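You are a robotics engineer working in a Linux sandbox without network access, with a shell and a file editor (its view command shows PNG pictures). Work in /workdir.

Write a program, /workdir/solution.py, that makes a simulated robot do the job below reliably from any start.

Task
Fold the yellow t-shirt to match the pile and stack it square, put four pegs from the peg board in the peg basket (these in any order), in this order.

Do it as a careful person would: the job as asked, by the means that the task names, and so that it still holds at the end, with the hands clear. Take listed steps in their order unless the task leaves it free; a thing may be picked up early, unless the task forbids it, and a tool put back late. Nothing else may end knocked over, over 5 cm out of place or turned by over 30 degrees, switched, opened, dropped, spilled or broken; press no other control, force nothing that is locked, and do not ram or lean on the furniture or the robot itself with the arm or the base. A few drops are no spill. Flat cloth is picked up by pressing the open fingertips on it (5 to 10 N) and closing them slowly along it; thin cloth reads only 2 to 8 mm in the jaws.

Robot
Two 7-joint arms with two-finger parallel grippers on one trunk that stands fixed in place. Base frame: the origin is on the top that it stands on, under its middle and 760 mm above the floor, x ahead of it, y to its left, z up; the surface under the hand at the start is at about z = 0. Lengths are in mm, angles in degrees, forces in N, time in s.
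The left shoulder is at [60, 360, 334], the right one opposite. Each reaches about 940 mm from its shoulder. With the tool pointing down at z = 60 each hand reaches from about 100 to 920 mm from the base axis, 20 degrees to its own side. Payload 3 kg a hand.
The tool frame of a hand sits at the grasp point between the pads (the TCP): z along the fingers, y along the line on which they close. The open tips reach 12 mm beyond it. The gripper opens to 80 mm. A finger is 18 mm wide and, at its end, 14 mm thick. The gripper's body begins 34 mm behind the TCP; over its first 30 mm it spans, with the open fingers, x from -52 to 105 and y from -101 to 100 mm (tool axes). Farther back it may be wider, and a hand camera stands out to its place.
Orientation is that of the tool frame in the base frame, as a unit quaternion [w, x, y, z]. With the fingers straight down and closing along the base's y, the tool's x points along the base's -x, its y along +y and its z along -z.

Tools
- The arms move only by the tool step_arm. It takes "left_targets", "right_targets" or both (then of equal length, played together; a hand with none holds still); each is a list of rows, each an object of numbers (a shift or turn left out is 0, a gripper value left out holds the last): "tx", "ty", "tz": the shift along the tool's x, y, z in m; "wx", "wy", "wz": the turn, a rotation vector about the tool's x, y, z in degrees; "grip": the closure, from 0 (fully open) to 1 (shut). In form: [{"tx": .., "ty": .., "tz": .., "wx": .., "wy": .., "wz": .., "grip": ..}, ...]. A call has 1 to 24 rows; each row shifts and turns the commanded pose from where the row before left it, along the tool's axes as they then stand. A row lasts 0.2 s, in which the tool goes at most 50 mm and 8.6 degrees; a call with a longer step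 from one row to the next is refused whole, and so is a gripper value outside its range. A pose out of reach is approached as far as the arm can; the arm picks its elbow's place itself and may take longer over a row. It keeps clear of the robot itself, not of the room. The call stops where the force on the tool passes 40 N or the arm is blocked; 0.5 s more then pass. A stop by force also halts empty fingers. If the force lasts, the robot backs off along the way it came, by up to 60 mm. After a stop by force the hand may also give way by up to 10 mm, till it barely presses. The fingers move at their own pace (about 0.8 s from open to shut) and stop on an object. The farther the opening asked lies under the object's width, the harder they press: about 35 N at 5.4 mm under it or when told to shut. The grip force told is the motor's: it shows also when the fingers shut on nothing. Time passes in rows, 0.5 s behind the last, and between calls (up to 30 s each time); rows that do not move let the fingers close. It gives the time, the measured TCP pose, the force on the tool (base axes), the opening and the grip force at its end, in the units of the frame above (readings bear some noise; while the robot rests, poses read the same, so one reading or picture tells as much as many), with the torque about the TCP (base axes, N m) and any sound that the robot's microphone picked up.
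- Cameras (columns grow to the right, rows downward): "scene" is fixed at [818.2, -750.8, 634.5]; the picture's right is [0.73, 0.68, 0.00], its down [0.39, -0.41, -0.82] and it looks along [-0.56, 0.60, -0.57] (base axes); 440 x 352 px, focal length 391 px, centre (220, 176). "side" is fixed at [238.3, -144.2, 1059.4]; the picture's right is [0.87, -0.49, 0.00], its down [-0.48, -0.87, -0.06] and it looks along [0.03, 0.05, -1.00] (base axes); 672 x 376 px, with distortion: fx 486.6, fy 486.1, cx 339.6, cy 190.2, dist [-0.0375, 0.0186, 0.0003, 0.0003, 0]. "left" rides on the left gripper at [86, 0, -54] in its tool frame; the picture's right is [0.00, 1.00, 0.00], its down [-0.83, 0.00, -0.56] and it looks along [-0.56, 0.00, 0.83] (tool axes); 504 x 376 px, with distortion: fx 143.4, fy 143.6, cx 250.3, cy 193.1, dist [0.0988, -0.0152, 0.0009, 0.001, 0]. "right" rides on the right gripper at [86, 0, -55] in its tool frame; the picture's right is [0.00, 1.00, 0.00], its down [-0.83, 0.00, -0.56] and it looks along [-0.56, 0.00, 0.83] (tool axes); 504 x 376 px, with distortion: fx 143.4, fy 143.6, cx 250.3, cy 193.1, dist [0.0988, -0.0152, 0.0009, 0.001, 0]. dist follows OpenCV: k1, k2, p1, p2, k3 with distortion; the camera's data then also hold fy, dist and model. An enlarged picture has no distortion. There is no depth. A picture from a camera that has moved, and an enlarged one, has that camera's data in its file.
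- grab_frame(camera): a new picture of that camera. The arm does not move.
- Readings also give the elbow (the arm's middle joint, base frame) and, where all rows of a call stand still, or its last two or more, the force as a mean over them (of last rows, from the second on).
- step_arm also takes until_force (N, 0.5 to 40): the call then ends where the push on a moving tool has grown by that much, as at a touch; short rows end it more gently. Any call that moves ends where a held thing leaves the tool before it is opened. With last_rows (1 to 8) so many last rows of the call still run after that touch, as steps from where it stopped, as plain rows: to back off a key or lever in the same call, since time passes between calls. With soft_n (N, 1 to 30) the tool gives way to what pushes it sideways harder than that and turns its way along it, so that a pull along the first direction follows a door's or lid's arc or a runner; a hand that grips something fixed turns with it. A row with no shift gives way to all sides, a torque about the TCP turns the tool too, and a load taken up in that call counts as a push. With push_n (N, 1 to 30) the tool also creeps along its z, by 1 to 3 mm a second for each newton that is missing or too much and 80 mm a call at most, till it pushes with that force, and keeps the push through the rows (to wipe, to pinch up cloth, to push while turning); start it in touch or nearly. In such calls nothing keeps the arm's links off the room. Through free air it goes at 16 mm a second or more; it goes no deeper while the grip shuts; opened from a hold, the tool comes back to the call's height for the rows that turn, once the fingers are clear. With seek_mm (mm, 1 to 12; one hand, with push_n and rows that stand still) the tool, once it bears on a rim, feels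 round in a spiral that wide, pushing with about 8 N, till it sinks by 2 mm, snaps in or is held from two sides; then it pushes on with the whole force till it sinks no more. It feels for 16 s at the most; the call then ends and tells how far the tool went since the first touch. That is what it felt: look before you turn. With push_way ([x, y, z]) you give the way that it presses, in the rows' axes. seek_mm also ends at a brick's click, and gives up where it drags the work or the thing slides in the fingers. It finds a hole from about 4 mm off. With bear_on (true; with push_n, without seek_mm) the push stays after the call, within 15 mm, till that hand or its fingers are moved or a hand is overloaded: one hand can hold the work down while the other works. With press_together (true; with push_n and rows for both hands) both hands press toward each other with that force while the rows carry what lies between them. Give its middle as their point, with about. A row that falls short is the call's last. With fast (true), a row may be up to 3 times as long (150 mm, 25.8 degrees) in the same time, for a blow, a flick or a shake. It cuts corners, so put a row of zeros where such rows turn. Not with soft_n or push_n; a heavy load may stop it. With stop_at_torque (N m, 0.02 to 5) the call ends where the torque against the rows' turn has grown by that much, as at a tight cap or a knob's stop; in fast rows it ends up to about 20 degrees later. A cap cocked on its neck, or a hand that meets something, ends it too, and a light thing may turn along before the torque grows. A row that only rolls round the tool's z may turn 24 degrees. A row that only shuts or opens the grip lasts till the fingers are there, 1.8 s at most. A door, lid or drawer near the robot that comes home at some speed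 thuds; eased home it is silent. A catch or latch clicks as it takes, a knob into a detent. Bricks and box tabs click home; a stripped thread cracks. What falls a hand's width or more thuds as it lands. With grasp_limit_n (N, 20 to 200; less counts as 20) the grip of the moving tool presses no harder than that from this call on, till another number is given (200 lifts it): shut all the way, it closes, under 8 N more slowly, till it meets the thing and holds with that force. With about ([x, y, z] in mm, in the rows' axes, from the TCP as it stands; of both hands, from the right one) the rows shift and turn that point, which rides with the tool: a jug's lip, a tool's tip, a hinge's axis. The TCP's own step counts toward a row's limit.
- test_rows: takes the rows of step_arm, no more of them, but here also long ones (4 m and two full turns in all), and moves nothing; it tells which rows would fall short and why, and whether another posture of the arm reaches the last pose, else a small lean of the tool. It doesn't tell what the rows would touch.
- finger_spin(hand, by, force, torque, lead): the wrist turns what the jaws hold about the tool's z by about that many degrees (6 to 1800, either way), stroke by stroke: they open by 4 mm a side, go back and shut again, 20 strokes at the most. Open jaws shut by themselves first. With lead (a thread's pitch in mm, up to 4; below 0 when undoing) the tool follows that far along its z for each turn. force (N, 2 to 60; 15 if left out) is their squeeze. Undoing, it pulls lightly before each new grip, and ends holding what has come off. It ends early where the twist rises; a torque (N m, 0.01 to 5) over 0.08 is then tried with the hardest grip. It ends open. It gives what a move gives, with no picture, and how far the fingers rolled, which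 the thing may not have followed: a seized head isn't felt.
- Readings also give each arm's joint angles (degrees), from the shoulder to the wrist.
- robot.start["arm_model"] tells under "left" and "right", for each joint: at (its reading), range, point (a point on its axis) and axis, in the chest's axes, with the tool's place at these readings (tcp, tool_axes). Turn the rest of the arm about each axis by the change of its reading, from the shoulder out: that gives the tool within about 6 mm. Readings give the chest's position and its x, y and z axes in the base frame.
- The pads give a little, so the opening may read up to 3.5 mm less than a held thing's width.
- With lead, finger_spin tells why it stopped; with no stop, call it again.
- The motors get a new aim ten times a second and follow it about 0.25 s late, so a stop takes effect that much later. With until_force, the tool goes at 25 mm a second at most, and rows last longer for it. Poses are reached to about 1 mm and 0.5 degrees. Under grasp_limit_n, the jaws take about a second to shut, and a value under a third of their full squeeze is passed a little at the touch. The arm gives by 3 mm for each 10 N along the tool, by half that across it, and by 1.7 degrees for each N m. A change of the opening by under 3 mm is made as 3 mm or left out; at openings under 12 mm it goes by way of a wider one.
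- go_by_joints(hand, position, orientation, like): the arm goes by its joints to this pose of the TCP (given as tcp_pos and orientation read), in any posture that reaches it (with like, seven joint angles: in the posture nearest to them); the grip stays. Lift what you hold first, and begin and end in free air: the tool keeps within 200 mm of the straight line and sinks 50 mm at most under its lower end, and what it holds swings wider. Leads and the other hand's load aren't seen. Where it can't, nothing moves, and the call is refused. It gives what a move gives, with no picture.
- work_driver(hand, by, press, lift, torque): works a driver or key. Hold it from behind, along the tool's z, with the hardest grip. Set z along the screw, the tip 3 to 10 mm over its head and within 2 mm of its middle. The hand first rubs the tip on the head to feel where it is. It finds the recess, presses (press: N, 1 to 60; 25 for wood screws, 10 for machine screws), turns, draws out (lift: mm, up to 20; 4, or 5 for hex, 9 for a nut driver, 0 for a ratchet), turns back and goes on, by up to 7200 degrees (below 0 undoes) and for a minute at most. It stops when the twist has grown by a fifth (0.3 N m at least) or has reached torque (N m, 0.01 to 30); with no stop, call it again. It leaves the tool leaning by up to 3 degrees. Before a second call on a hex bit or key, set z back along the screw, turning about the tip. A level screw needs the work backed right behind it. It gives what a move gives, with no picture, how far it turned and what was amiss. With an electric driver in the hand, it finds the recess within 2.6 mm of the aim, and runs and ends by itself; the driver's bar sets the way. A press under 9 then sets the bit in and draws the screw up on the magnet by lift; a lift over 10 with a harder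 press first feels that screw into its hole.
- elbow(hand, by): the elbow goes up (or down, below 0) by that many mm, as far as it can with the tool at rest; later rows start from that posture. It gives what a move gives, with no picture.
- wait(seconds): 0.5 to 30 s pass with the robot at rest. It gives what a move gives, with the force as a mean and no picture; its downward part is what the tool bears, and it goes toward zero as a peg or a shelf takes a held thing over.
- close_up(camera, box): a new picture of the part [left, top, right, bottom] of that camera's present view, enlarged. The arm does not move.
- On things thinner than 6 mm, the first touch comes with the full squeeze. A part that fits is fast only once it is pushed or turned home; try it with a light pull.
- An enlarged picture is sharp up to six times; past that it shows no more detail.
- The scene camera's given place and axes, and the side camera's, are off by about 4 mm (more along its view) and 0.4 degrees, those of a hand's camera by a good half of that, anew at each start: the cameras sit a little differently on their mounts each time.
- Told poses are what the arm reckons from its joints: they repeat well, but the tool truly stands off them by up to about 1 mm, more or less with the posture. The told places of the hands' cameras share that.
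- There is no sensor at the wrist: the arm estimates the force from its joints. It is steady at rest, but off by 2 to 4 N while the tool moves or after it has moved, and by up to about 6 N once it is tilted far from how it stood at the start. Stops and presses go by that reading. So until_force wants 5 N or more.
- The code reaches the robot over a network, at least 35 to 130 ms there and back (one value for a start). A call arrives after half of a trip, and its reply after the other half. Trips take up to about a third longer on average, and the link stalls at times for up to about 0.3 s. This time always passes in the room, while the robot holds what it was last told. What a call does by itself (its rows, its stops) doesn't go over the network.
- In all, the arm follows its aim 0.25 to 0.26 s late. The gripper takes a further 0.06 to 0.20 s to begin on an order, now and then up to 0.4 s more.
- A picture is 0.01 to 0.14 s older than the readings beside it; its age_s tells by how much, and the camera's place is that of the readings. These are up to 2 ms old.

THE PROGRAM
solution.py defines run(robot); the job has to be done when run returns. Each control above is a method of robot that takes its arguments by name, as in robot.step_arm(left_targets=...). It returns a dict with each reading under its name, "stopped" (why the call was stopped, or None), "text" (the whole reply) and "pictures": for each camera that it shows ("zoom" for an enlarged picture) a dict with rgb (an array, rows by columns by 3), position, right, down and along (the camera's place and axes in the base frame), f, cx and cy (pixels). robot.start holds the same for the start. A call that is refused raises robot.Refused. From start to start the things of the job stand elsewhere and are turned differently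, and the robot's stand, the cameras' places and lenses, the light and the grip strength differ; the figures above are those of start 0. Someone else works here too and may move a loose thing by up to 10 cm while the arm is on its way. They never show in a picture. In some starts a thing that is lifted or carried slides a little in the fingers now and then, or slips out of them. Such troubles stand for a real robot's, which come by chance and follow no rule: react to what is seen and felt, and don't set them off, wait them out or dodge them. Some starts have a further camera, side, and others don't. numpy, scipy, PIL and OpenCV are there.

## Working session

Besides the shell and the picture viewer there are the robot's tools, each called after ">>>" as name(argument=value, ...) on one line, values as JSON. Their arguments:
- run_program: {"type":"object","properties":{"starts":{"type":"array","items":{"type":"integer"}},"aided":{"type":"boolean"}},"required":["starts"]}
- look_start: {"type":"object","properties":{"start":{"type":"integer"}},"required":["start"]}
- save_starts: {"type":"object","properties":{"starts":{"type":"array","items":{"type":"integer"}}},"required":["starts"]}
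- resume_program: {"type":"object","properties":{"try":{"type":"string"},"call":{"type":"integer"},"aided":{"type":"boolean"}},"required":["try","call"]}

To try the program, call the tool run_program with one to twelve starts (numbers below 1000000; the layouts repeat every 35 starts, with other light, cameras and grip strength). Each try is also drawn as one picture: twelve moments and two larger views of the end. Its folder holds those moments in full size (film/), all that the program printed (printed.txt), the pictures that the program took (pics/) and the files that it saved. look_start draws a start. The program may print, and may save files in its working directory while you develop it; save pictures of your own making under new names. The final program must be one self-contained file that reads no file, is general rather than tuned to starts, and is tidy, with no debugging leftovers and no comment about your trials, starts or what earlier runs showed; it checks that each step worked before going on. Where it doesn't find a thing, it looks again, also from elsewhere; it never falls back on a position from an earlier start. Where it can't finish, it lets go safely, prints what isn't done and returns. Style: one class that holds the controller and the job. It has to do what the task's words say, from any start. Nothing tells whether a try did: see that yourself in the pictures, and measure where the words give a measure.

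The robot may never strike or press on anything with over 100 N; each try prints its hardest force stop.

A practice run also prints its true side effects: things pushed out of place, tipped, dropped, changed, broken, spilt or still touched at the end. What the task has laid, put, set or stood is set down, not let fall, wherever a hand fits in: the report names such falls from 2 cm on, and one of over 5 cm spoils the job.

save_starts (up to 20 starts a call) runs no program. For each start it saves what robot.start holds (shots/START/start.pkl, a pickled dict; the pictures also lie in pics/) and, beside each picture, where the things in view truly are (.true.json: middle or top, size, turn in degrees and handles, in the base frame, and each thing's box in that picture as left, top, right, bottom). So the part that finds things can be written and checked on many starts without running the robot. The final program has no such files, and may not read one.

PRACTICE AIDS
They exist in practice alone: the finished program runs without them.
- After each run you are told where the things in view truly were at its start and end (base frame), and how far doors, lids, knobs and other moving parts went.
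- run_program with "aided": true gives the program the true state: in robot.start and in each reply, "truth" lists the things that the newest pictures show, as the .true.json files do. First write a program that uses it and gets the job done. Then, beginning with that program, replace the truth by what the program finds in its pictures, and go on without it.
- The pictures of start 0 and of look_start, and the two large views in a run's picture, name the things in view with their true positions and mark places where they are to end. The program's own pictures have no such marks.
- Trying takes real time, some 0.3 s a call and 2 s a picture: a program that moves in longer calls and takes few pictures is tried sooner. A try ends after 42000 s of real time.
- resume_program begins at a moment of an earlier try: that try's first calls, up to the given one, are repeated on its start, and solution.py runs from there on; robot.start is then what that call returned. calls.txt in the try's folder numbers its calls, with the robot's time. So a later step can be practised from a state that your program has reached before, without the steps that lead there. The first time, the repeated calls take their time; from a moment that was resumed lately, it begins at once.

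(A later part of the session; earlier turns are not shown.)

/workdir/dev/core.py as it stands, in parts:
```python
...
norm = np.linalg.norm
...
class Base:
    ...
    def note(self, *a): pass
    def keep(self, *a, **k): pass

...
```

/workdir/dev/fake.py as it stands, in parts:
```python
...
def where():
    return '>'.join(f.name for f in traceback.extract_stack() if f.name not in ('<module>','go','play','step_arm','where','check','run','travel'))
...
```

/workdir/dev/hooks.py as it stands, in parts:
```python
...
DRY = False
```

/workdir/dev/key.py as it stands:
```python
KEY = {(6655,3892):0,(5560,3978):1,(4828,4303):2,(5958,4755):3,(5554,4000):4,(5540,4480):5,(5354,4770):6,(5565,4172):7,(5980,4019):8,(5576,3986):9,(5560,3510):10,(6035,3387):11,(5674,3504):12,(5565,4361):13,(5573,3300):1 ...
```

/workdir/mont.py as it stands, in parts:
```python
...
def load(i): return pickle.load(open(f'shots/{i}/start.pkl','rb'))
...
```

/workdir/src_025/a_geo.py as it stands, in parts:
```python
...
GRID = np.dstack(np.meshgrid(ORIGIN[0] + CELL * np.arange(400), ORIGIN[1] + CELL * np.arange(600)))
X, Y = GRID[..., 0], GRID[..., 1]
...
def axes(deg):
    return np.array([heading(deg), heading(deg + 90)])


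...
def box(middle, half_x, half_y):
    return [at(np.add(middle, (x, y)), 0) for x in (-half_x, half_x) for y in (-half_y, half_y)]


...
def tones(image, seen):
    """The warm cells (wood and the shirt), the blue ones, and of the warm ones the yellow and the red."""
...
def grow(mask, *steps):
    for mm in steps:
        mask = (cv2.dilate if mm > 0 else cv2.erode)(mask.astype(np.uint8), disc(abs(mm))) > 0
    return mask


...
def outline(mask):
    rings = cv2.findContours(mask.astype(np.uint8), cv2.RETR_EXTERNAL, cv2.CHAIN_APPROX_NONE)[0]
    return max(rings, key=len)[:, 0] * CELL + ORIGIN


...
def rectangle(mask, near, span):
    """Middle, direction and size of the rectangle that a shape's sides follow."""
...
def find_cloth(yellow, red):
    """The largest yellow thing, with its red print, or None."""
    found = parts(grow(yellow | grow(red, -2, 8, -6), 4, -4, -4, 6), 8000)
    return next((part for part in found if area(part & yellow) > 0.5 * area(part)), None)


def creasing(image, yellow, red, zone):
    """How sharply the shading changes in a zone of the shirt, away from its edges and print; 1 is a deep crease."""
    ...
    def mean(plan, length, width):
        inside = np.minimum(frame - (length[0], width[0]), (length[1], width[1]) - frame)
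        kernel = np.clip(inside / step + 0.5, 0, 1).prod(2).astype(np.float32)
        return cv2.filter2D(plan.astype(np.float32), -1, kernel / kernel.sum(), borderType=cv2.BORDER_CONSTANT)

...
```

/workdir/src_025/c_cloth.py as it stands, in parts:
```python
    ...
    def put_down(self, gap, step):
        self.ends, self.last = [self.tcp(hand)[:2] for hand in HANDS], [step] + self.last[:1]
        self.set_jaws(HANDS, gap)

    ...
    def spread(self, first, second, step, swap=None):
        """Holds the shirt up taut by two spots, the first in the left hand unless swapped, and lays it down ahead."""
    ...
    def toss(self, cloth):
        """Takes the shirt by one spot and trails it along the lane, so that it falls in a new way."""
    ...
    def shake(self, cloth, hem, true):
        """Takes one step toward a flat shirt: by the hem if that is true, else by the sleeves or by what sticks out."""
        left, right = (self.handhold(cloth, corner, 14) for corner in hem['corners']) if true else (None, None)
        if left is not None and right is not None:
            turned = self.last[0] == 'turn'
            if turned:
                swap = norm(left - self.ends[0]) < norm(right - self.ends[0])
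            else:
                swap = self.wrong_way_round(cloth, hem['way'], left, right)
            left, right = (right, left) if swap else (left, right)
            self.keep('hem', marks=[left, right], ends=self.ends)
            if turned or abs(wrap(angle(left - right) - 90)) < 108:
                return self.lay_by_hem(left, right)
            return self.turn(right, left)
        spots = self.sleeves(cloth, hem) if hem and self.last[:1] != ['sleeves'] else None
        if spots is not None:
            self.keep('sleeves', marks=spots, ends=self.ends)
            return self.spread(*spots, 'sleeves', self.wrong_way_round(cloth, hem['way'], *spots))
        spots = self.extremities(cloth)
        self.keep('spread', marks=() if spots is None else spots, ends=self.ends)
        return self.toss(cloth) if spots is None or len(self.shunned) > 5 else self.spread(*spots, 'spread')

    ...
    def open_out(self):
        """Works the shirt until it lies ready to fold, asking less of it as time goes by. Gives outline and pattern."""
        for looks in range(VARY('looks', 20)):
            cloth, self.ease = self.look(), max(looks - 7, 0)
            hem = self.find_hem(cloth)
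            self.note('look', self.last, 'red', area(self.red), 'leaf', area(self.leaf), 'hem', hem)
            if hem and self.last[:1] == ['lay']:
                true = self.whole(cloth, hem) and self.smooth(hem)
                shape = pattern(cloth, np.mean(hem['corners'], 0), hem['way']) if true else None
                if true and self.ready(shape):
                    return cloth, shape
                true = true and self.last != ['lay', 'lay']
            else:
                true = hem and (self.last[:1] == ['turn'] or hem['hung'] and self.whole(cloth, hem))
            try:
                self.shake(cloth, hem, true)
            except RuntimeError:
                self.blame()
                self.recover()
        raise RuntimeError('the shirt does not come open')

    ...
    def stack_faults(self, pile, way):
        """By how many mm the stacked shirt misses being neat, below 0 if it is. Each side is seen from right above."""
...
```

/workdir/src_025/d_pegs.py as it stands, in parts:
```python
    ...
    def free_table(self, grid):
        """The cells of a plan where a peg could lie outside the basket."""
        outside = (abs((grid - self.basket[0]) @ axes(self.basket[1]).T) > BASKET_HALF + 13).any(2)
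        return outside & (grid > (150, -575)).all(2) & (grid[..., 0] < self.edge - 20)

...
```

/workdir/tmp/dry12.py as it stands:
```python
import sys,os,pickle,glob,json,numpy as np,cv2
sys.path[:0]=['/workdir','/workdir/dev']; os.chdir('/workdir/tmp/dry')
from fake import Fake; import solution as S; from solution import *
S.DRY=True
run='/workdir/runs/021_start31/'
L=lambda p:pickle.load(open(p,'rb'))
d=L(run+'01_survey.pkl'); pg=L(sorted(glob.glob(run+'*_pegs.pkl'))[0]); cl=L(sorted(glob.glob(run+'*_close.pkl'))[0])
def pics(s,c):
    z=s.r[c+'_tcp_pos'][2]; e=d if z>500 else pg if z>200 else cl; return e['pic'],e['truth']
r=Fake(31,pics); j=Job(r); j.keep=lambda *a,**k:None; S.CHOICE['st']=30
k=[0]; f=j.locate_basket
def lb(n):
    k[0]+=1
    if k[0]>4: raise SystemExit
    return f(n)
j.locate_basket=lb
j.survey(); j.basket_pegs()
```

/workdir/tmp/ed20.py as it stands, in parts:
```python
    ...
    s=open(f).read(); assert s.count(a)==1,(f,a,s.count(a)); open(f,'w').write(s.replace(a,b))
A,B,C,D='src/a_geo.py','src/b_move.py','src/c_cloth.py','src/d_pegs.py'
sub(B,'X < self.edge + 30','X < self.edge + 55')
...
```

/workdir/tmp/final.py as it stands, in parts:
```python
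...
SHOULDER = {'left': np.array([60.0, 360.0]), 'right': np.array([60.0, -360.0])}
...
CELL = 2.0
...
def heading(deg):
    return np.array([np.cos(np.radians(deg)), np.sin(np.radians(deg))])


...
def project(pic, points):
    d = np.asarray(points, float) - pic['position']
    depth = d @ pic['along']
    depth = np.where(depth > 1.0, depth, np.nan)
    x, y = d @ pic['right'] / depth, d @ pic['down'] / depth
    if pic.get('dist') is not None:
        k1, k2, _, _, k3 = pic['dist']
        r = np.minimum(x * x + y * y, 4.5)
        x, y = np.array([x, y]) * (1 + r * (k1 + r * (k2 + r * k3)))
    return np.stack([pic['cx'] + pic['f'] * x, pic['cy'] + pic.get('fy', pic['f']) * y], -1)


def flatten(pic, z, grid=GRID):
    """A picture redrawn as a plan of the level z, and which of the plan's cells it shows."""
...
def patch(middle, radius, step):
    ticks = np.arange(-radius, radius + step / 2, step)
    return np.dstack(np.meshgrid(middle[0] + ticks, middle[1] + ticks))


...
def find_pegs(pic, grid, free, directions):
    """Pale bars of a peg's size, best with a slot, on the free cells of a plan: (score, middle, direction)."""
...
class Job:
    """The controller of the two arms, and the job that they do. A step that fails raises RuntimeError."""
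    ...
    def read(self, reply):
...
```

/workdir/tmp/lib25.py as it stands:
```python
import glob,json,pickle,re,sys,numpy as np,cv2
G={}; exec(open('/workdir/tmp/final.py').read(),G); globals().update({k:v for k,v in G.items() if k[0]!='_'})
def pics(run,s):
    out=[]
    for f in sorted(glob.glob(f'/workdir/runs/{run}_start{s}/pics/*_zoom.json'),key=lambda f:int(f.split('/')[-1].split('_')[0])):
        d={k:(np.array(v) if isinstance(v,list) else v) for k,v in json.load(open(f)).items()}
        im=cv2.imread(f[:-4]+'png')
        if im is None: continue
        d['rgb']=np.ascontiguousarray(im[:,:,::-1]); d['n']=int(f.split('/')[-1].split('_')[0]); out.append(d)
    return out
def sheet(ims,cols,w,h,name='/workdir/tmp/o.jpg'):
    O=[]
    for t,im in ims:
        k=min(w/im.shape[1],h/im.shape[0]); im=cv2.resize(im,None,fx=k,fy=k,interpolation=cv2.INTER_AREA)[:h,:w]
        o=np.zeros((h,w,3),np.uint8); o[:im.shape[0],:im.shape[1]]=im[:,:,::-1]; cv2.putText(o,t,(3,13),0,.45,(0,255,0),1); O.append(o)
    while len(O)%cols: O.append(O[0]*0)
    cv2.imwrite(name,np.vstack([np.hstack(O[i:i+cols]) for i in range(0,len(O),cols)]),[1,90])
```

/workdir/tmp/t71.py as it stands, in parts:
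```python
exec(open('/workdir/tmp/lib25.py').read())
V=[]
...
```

View /workdir/tmp/o.jpg

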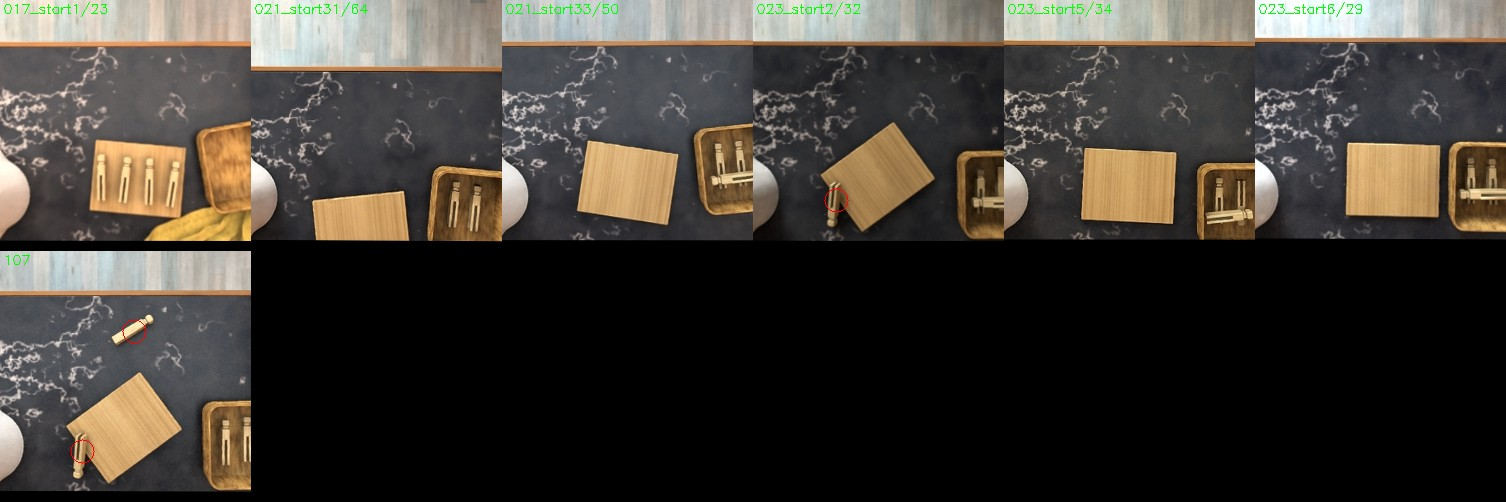

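```bash
cd /workdir; python3 - <<'E'
p='src/d_pegs.py'; s=open(p).read()
s=s.replace('''        return outside & (grid > (150, -575)).all(2) & (grid[..., 0] < self.edge - 20)''','''        return outside & (norm(grid - SHOULDER['right'], axis=2) > 100) & (grid[..., 0] < self.edge - 20)''')
open(p,'w').write(s)
import pickle
d=pickle.load(open('runs/017_start1/23_pegs.pkl','rb')); print(d['basket'],[t['centre'] for t in d['truth'] if 'centre' in t and t['name'].startswith('peg b')])
E
python3 build.py final tmp/final.py
cat > tmp/t72.py <<'E'
exec(open('/workdir/tmp/lib25.py').read())
cv2.setNumThreads(1)
fs=sorted(glob.glob('runs/02[34]_start*/*_pegs.pkl'))[int(sys.argv[1])::2]; n=fp=miss=0
for f in fs:
    d=pickle.load(open(f,'rb')); p=d['pic']; j=Job.__new__(Job); j.basket=d['basket']; j.edge=d['edge']
    pos=p['position']; near=norm(pos[:2]-d['basket'][0]+(43,-8))<45
    middle=d['basket'][0]-(130,0) if near else pos[:2]+(43,-8)-(100,0)
    grid=patch(middle,250,CELL)
    F=[g for g in find_pegs(p,grid,j.free_table(grid),np.arange(0,180,5)) if flatten(p,24,g[1]+[np.outer((-48,48),heading(g[2]))])[1].all()]
    T=[np.array(t['centre'][:2]) for t in d['truth'] if t['name']=='peg' and 'centre' in t]
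    for g in F:
        n+=1
        if min([norm(g[1]-t) for t in T],default=99)>25: fp+=1; print(f,round(float(g[0]),2),g[1].round(),g[2])
print(len(fs),n,fp)
E
(timeout 560 python3 tmp/t72.py 0 > tmp/a0.txt & timeout 560 python3 tmp/t72.py 1 > tmp/a1.txt; wait); cat tmp/a0.txt tmp/a1.txt
```

```text
(array([ 346.8524483 , -390.59494809]), np.int64(4)) [[351.0, -392.0, 5.0], [541.0, -424.0, 25.0]]
1364 lines
runs/023_start22/10_pegs.pkl 0.56 [ 319. -326.] 80
runs/023_start22/14_pegs.pkl 0.47 [ 318. -324.] 85
runs/023_start22/20_pegs.pkl 0.47 [ 318. -325.] 80
runs/023_start22/24_pegs.pkl 0.45 [ 319. -327.] 80
runs/023_start28/03_pegs.pkl 0.33 [389. -77.] 40
runs/023_start28/03_pegs.pkl 0.21 [441. -61.] 0
runs/023_start28/06_pegs.pkl 0.33 [434. -49.] 65
runs/023_start28/09_pegs.pkl 0.34 [436. -45.] 65
runs/023_start28/13_pegs.pkl 0.32 [434. -48.] 65
runs/023_start28/13_pegs.pkl 0.31 [ 398. -362.] 170
runs/023_start28/16_pegs.pkl 0.31 [435. -47.] 65
runs/023_start28/16_pegs.pkl 0.29 [ 401. -365.] 170
runs/023_start28/20_pegs.pkl 0.31 [434. -47.] 65
runs/023_start28/20_pegs.pkl 0.25 [ 392. -363.] 170
runs/023_start28/23_pegs.pkl 0.31 [431. -50.] 70
runs/023_start28/23_pegs.pkl 0.27 [ 399. -364.] 170
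runs/023_start28/27_pegs.pkl 0.3 [430. -48.] 65
runs/023_start28/30_pegs.pkl 0.31 [435. -46.] 65
runs/023_start28/34_pegs.pkl 0.3 [435. -46.] 65
runs/024_start47/42_pegs.pkl 0.54 [ 388. -322.] 100
runs/024_start47/46_pegs.pkl 0.49 [ 348. -328.] 95
runs/024_start63/21_pegs.pkl 0.23 [ 407. -361.] 170
204 238 22
runs/023_start24/02_pegs.pkl 0.23 [ 152. -597.] 5
runs/023_start24/02_pegs.pkl 0.21 [ 506. -597.] 175
runs/023_start28/19_pegs.pkl 0.2 [ 563. -654.] 175
runs/023_start33/22_pegs.pkl 0.2 [ 194. -647.] 5
runs/023_start5/35_pegs.pkl 0.2 [540. 230.] 25
runs/024_start42/54_pegs.pkl 0.21 [ 561. -649.] 5
runs/024_start42/61_pegs.pkl 0.21 [ 561. -649.] 5
runs/024_start47/48_pegs.pkl 0.24 [ 196. -652.] 0
runs/024_start47/51_pegs.pkl 0.23 [ 196. -652.] 0
runs/024_start47/55_pegs.pkl 0.22 [ 196. -650.] 5
runs/024_start47/65_pegs.pkl 0.23 [ 564. -650.] 175
runs/024_start74/41_pegs.pkl 0.21 [ 155. -592.] 5
203 327 12
```

```bash
cd /workdir; cat > tmp/t73.py <<'E'
exec(open('/workdir/tmp/lib25.py').read())
run=sys.argv[1]; TR=eval(open(f'/workdir/keep/{run}_piles.txt').read()); ims=[]; S=1.2
for s,(x,y,t) in TR.items():
    P=pickle.load(open(f'/workdir/keep/{run}_{s}.pkl','rb')); pile=np.array([x,y],float); way=t-90
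    def near(p,side): return p['position'][2]>500 and norm(p['position'][:2]-(pile+side*100*heading(way+90)))<25
    pairs=[(a,b) for a,b in zip(P,P[1:]) if near(a,1) and near(b,-1)]; res=[]
    for a,b in pairs:
        j=Job.__new__(Job); it=iter((a,b)); j.overhead=lambda *a: next(it); res.append(round(float(j.stack_faults(pile-0*heading(way),way)),1))
    a,b=pairs[-1]; V=[tones(*flatten(p,68))[1:] for p in (a,b)]
    blue,yellow,red=np.where((GRID-pile)@heading(way+90)>0,*V); cloth=grow(find_cloth(yellow,red),-2)
    m,d,size=rectangle(cloth,way,15); shape=m+np.array(box((0,0),*size/2))[:,:2]@axes(d)
    out=(abs((outline(cloth)-m)@axes(d).T)-size/2).max(0); L=(outline(cloth)-pile)@axes(way).T
    print(s,res,'size',size.round(),'off',((m-pile)@axes(way).T).round(),'turn',d-way,'edges',abs(abs((shape-pile)@axes(way).T)-(114.5,94.5)).max().round(),'out',out.round(),'hull',L.min(0).round(),L.max(0).round(),'crease %.2f'%np.mean([creasing(flatten(p,68)[0],*v[1:],(GRID-pile)@heading(way)>10) for p,v in zip((a,b),V)]))
    g=pile+patch((0,0),160,1/S)@axes(way); A,B=(flatten(p,68,g)[0].astype(np.uint8) for p in (a,b)); n=len(A)//2; im=np.ascontiguousarray(np.vstack([B[:n],A[n:]]))
    px=lambda p:tuple(int(x) for x in (np.array(p)+160)*S)
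    cv2.rectangle(im,px((-114.5,-94.5)),px((114.5,94.5)),(255,255,255),1); ims.append((str(s),im[::-1]))
sheet(ims,4,385,385)
E
echo "{100:(428,273,120),101:(363,368,84),102:(382,387,79),103:(431,307,78),104:(367,389,91),105:(347,385,81),106:(394,300,105),107:(399,302,90),108:(413,332,79),109:(370,366,104),110:(430,280,117),111:(432,319,108)}" > keep/025_piles.txt; python3 tmp/t73.py 025
```

```text
100 [-6.8] size [233. 185.] off [ 2. -5.] turn -1.0 edges 9.0 out [9. 4.] hull [-124. -102.] [124.  92.] crease 0.32
101 [-6.3] size [241. 183.] off [ 3. -9.] turn 3.0 edges 18.0 out [7. 8.] hull [-127. -109.] [129.  90.] crease 0.37
102 [-2.6, -4.7] size [230. 168.] off [1. 2.] turn -1.0 edges 15.0 out [ 8. 10.] hull [-123.  -92.] [119.  90.] crease 0.31
103 [-1.1, -3.6] size [209. 189.] off [-10.   9.] turn 2.0 edges 23.0 out [ 6. 11.] hull [-120.  -98.] [101. 111.] crease 0.51
104 [-5.4] size [219. 180.] off [2. 8.] turn 3.5 edges 19.0 out [11. 10.] hull [-120.  -92.] [116. 104.] crease 0.37
105 [-5.7] size [231. 178.] off [13. -2.] turn 2.0 edges 17.0 out [10.  8.] hull [-115.  -99.] [132.  92.] crease 0.32
106 [-5.3] size [220. 182.] off [  2. -10.] turn 0.5 edges 15.0 out [ 6. 10.] hull [-112. -112.] [118.  87.] crease 0.44
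107 [-5.4] size [228. 189.] off [-7.  3.] turn -2.0 edges 11.0 out [8. 9.] hull [-129.  -98.] [109. 106.] crease 0.46
108 [-5.8] size [217. 180.] off [-5. -2.] turn 5.0 edges 20.0 out [5. 7.] hull [-124. -102.] [106.  94.] crease 0.42
109 [-7.2] size [233. 195.] off [-5. -3.] turn 2.0 edges 11.0 out [9. 6.] hull [-131. -106.] [117. 100.] crease 0.28
110 [-1.9, -4.3] size [222. 185.] off [-7.  5.] turn 5.0 edges 19.0 out [11.  8.] hull [-128.  -95.] [112. 104.] crease 0.57
111 [-6.8] size [218. 172.] off [-5. -5.] turn 2.0 edges 17.0 out [5. 6.] hull [-121.  -96.] [108.  87.] crease 0.32
```

View /workdir/tmp/o.jpg

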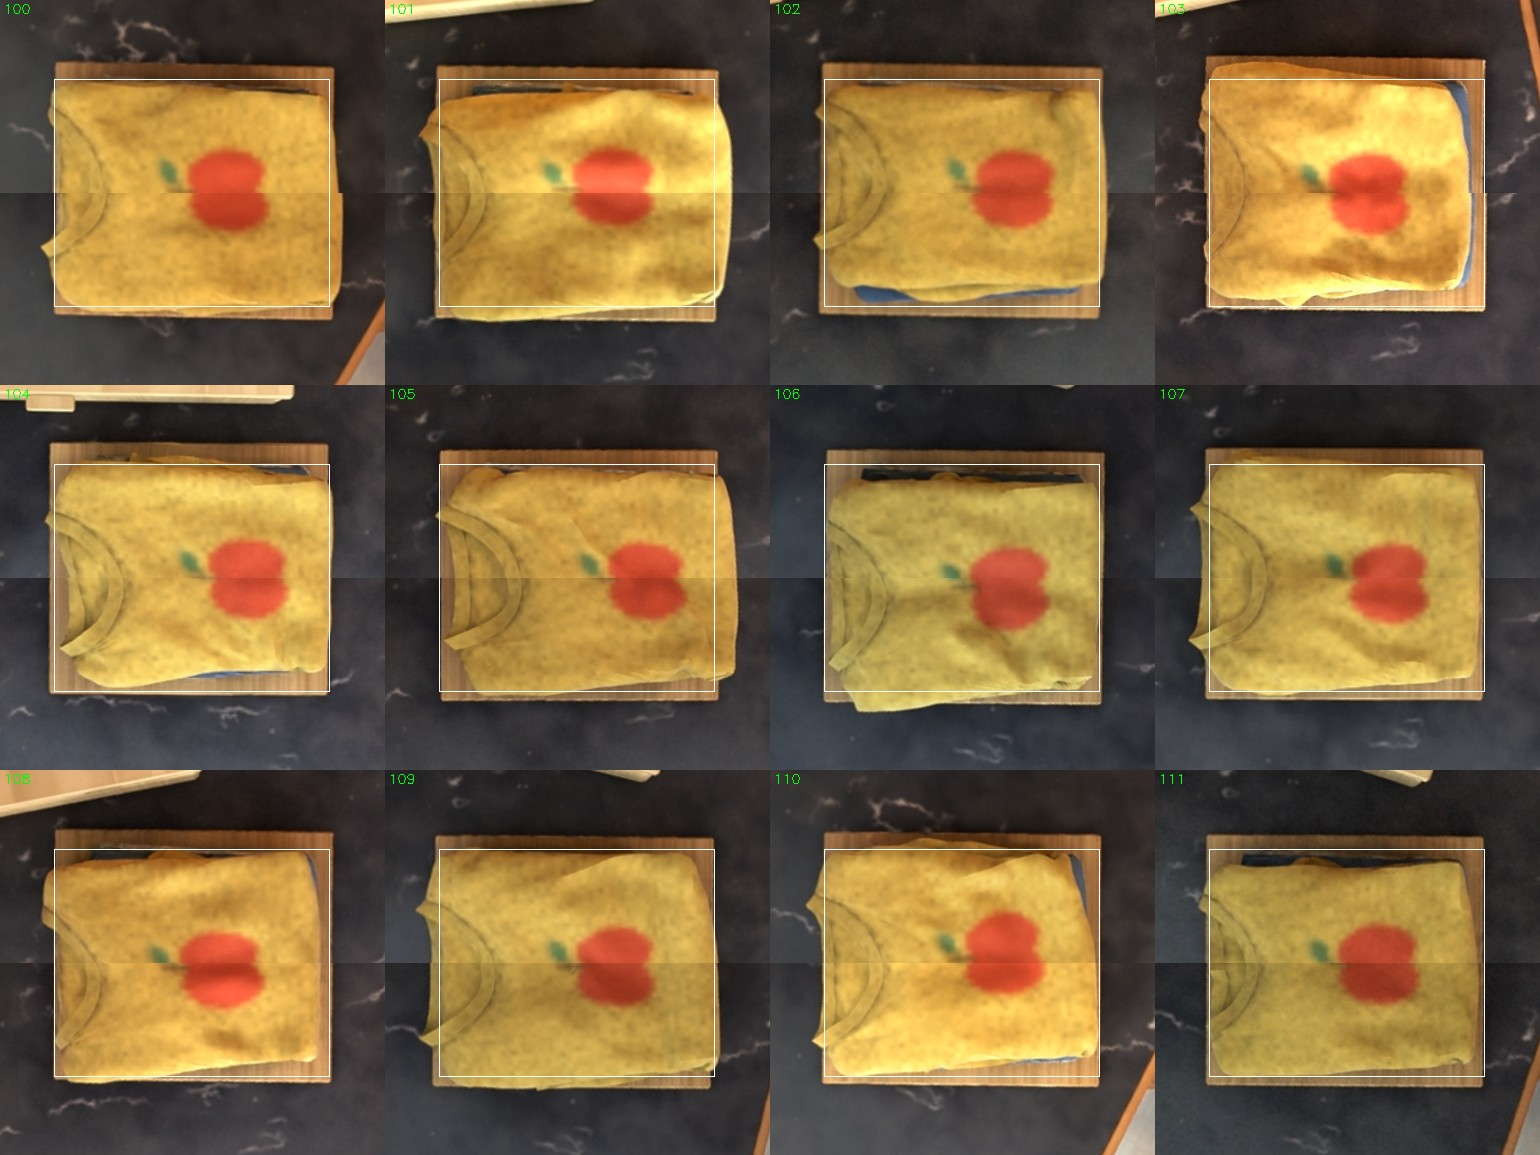

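```bash
cd /workdir; cat > tmp/t74.py <<'E'
exec(open('/workdir/tmp/lib25.py').read())
run,s=sys.argv[1:3]; lo,hi=map(int,sys.argv[3:5]); P=pickle.load(open(f'/workdir/keep/{run}_{s}.pkl','rb')); ims=[]
for p in P:
    if p['position'][2]>600 and lo<=p['n']<=hi:
        im=flatten(p,6)[0].astype(np.uint8)[::-1][110:490,50:360]; ims.append((str(p['n']),im))
sheet(ims,9,175,215)
E
python3 tmp/t74.py 025 110 0 600; grep -v -E 'step_arm$|close_up$' runs/025_start110/calls.txt | head -40; cat runs/025_start110/printed.txt
```

```text
78 174.3 s go_by_joints
80 179.9 s go_by_joints
93 213.1 s go_by_joints
104 237.8 s go_by_joints
157 343.0 s go_by_joints
168 371.1 s go_by_joints
212 480.6 s go_by_joints
246 569.4 s go_by_joints
248 574.1 s go_by_joints
272 625.8 s go_by_joints
341 786.9 s go_by_joints
354 815.9 s go_by_joints
406 951.7 s go_by_joints
452 1055.4 s go_by_joints
491 1140.8 s go_by_joints
504 1165.9 s go_by_joints
538 1233.1 s go_by_joints
541 1246.3 s go_by_joints
547 1260.8 s go_by_joints
630 1396.9 s go_by_joints
```

View /workdir/tmp/o.jpg

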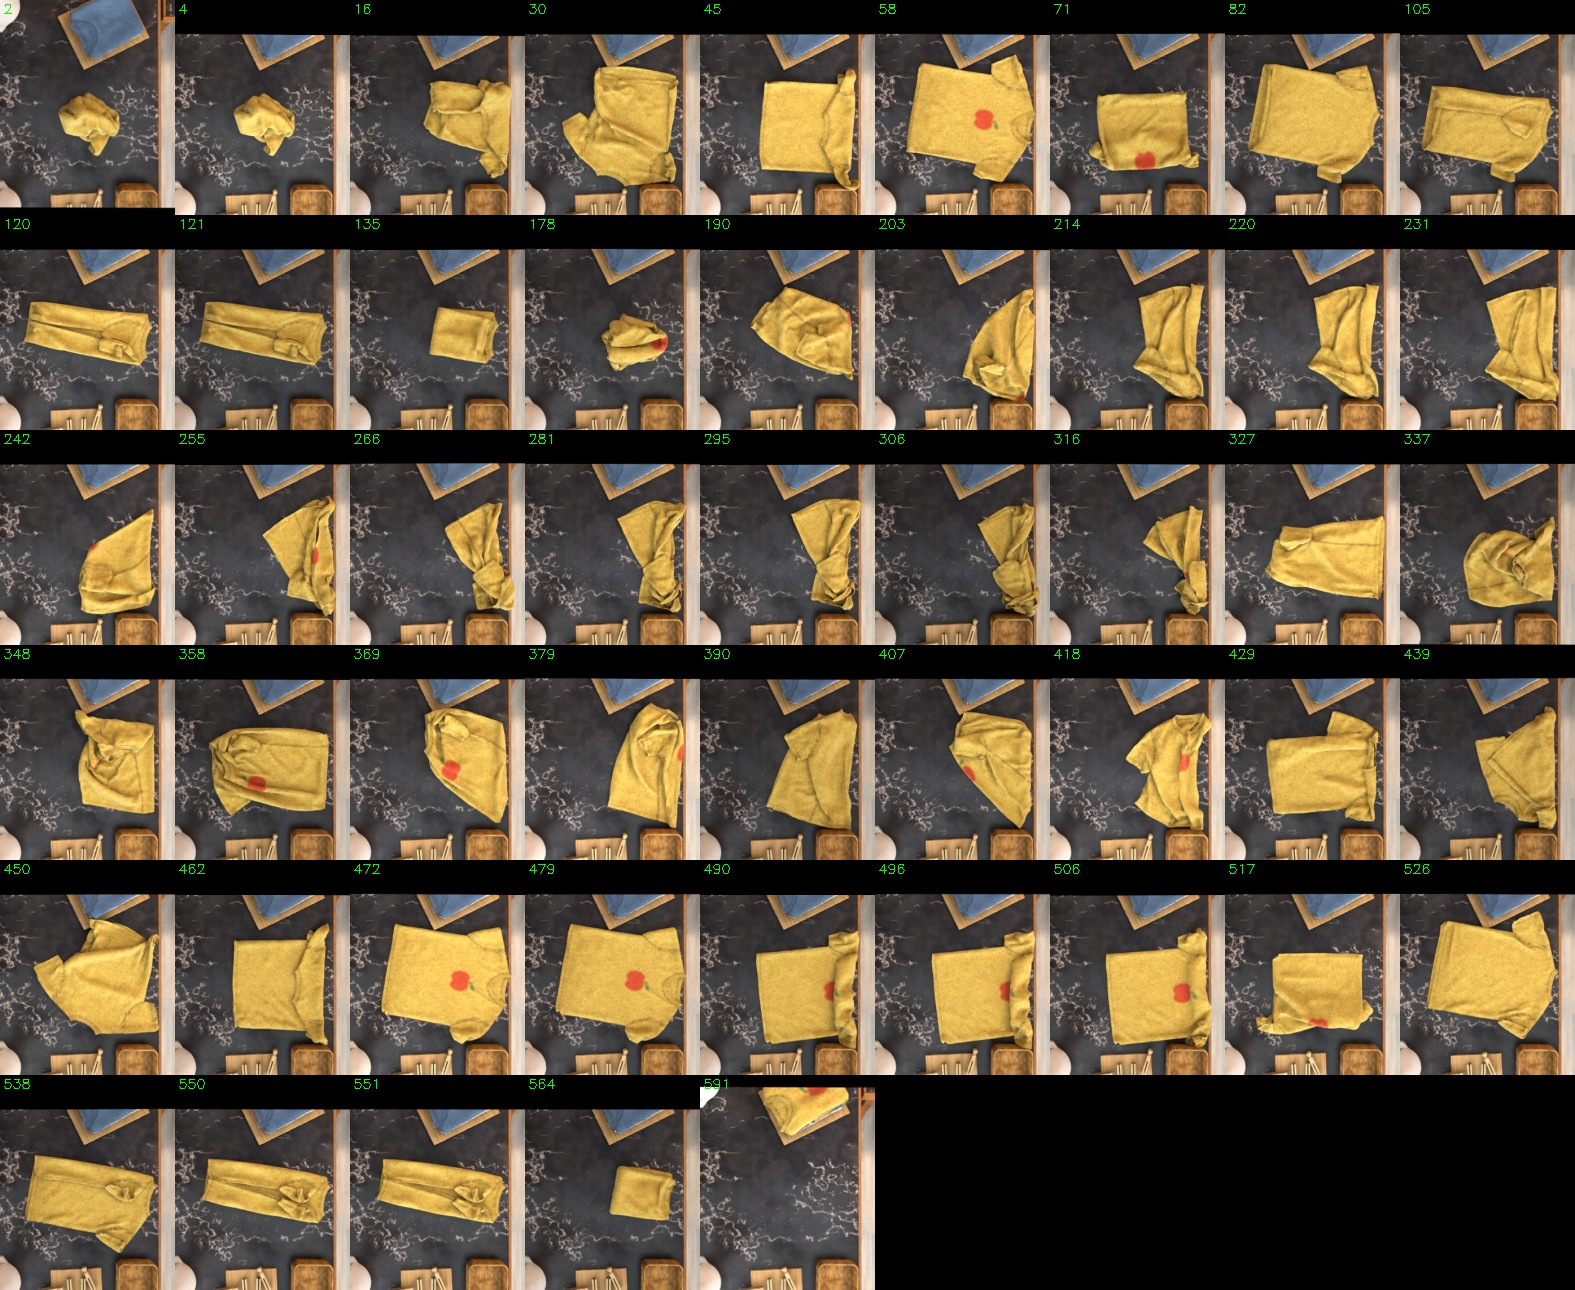

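```bash
cd /workdir; cat > tmp/t75.py <<'E'
exec(open('/workdir/tmp/lib25.py').read())
def iou(a,b): return (a&b).sum()/(a|b).sum()
for r in sorted(glob.glob('runs/0[12]*_start*')):
    if int(r[5:8]) not in (19,20,21,24): continue
    seq=[]; prev=None
    for f in sorted(glob.glob(r+'/*.pkl')):
        k=f.split('_')[-1][:-4]
        if k not in ('spread','sleeves','hem','flip'): continue
        if k=='flip':
            if seq[-1]!='|': seq.append('|')
            prev=None; continue
        d=pickle.load(open(f,'rb')); m=np.unpackbits(d['mask'])[:X.size].reshape(X.shape)>0
        v=iou(m,prev) if prev is not None else 0; prev=m
        seq.append(dict(spread='s',sleeves='V',hem='H')[k]+('(%d%s)'%(100*v,'' if d['state'][1] else '!') if v>.7 else ''))
    print(r[5:],' '.join(seq))
P=pickle.load(open('keep/025_110.pkl','rb')); prev=None; o=[]
for p in P:
    if p['position'][2]>600 and 170<p['n']<530:
        m=find_cloth(*tones(*flatten(p,6))[2:]); o.append('%d:%d'%(p['n'],0 if prev is None else 100*iou(m,prev))); prev=m
print(*o)
E
python3 tmp/t75.py
```

```text
019_start13 s s V H(74) H(70) H V H | s H V H |
019_start14 s s V H(70) H |
019_start16 s H H | s V H(70) |
019_start17 s s s V H(70) |
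019_start2 s H H | s s V s(99!) V(76) s V H H |
019_start20 s s s s H | s s V H(70) |
019_start21 s V s s H(74) H(70) H V H | s s(98!) s(94!) V s s V H H H |
019_start4 s H H H V H(85) H(87) V(94) H(92) H(90) V(93) H(90) H(92) V(96!) V(91!) H(93) H(85) V(97) H(85) H(87) V(97) H(92) H(92) V(97) H(92) |
019_start5 s s V H(72) H H | s V H(71) |
019_start6 s H |
019_start7 s s V H H H | s s V H(72) |
019_start9 s s V s(72) s s H H V(96!) H(79) V(95!) s s H s V s s V H H H V H(84) |
020_start12 s V H(80) |
020_start15 s H |
020_start19 s H H H V(92) H |
020_start21 s V s(96!) s H |
020_start22 s s V H(71) H H |
020_start23 s H |
020_start26 s V H(73) H H |
020_start27 s H H |
020_start29 s H V H |
020_start3 s H |
020_start33 s s V H(72) H H |
020_start4 s V H(74) H H V H(85) V(86) H(86) |
021_start0 s H H |
021_start1 s H |
021_start10 s s s s H(75) H H |
021_start18 s s s(98!) H |
021_start2 s H H |
021_start24 s H |
021_start25 s H |
021_start31 s s V H(74) |
021_start32 s H |
021_start33 s s V H(71) V(71) H(70) |
021_start5 s s V H H s(98!) V H |
021_start8 s H H H |
024_start41 s V H(83) |
024_start42 s s V H(73) | s s V s(99!) s(83) s s H |
024_start44 s s V s(83) s H H H |
024_start46 s s(98!) s H H H | s V s(82) V H(71) |
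024_start47 s s V H(73) | s s(95!) s s(88) s s H |
024_start50 s H | s s s s H |
024_start54 s H H H V(88) H | s s s s H |
024_start56 s V H(74) | s s V s(85) H(70) H | s s s s(74) H(71) H |
024_start61 s s s s(77) H |
024_start63 s H H |
024_start73 s s(98!) s s V H(72) |
024_start74 s s s s H(72) H | s s s V H |
178:0 190:37 203:37 214:61 220:98 231:84 242:59 255:47 266:71 281:72 295:89 306:61 316:69 327:35 337:62 348:56 358:56 369:48 379:64 390:74 407:61 418:63 429:54 439:54 450:55 462:71 472:66 479:99 490:61 496:97 506:92 517:57 526:49
```

```bash
cd /workdir; python3 - <<'E'
p='src/c_cloth.py'; s=open(p).read()
s=s.replace("[step] + self.last[:1]","[step] + self.last[:4]")
s=s.replace("true = true and self.last != ['lay', 'lay']","true = true and self.last[:2] != ['lay', 'lay']")
s=s.replace('''        return self.toss(cloth) if spots is None or len(self.shunned) > 5 else self.spread(*spots, 'spread')''','''        stuck = spots is None or len(self.shunned) > 5 or self.last == 5 * ['spread']
        return self.toss(cloth) if stuck else self.spread(*spots, 'spread')''')
open(p,'w').write(s)
E
grep -n 'self\.last' src/*.py | cut -c1-170; cat > dev/v26.py <<'E'
def variant(st): return {}
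def main(j):
    j.portrait=lambda *a: None; j.zoom=lambda *a: None
    j.run()
E
python3 build.py dev dev/v26.py; timeout 500 python3 tmp/dry10.py 2>&1 | tail -3 | cut -c1-200; timeout 500 python3 tmp/dry12.py 2>&1 | tail -5 | cut -c1-200; grep -c toss runs/0{19,20,21,24}_start*/log.txt | grep -v ':0'; rm -rf src_026; cp -r src src_026; cp runs/025_start100/solution.py keep/final_025.py
```

```text
src/b_move.py:11:        self.ends, self.last, self.newer, self.ease = None, [], 0, 0
src/c_cloth.py:115:        self.ends, self.last = [self.tcp(hand)[:2] for hand in HANDS], [step] + self.last[:4]
src/c_cloth.py:128:        self.ends, self.last = None, []
src/c_cloth.py:205:        self.ends, self.last, self.shunned = None, [], []
src/c_cloth.py:237:        found, held = [], self.last[:1] in (['turn'], ['lay'])
src/c_cloth.py:288:            turned = self.last[0] == 'turn'
src/c_cloth.py:298:        spots = self.sleeves(cloth, hem) if hem and self.last[:1] != ['sleeves'] else None
src/c_cloth.py:304:        stuck = spots is None or len(self.shunned) > 5 or self.last == 5 * ['spread']
src/c_cloth.py:318:            self.note('look', self.last, 'red', area(self.red), 'leaf', area(self.leaf), 'hem', hem)
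src/c_cloth.py:319:            if hem and self.last[:1] == ['lay']:
src/c_cloth.py:324:                true = true and self.last[:2] != ['lay', 'lay']
src/c_cloth.py:326:                true = hem and (self.last[:1] == ['turn'] or hem['hung'] and self.whole(cloth, hem))
1503 lines
flips 123.74999999999996
stack 185.35
back 186.4
JOINTS basket_pegs>take_peg>repose>go_by_joints left [ 324. -296.  135.] [ 68.  41.   0.  88.   0.  51. -32.] 0
JOINTS basket_pegs>take_peg>repose>go_by_joints left [ 278. -290.  135.] [ 71.  37.   0.  95.   0.  48. -24.] 0
JOINTS basket_pegs>take_peg>repose>go_by_joints left [ 234. -272.  135.] [ 75.  32.   0. 103.   0.  45. -25.] 0
```

```bash
cd /workdir; cat > dev/v26.py <<'E'
def variant(st): return {}
def main(j):
    j.portrait=lambda *a: None; j.zoom=lambda *a: None
    if not DRY and round(j.robot.start['left_tcp_pos'][0]*10)%3==0:
        shake=j.shake; done=[]
        def once(cloth,hem,true):
            if j.last[:1]==['spread'] and not done and not true:
                done.append(1); j.note('FORCED toss'); j.keep('toss'); return j.toss(cloth)
            return shake(cloth,hem,true)
        j.shake=once
    j.run()
E
python3 build.py dev dev/v26.py; python3 - <<'E'
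import json,glob
print([ (f[-20:],) for f in glob.glob('/workdir/runs/025_start107/pics/000*')])
E
```

```text
1510 lines
[('7/pics/000_scene.png',), ('7/pics/000_left.json',), ('07/pics/000_left.png',), ('/pics/000_scene.json',), ('7/pics/000_right.png',), ('7/pics/000_side.json',), ('/pics/000_right.json',), ('07/pics/000_side.png',)]
```

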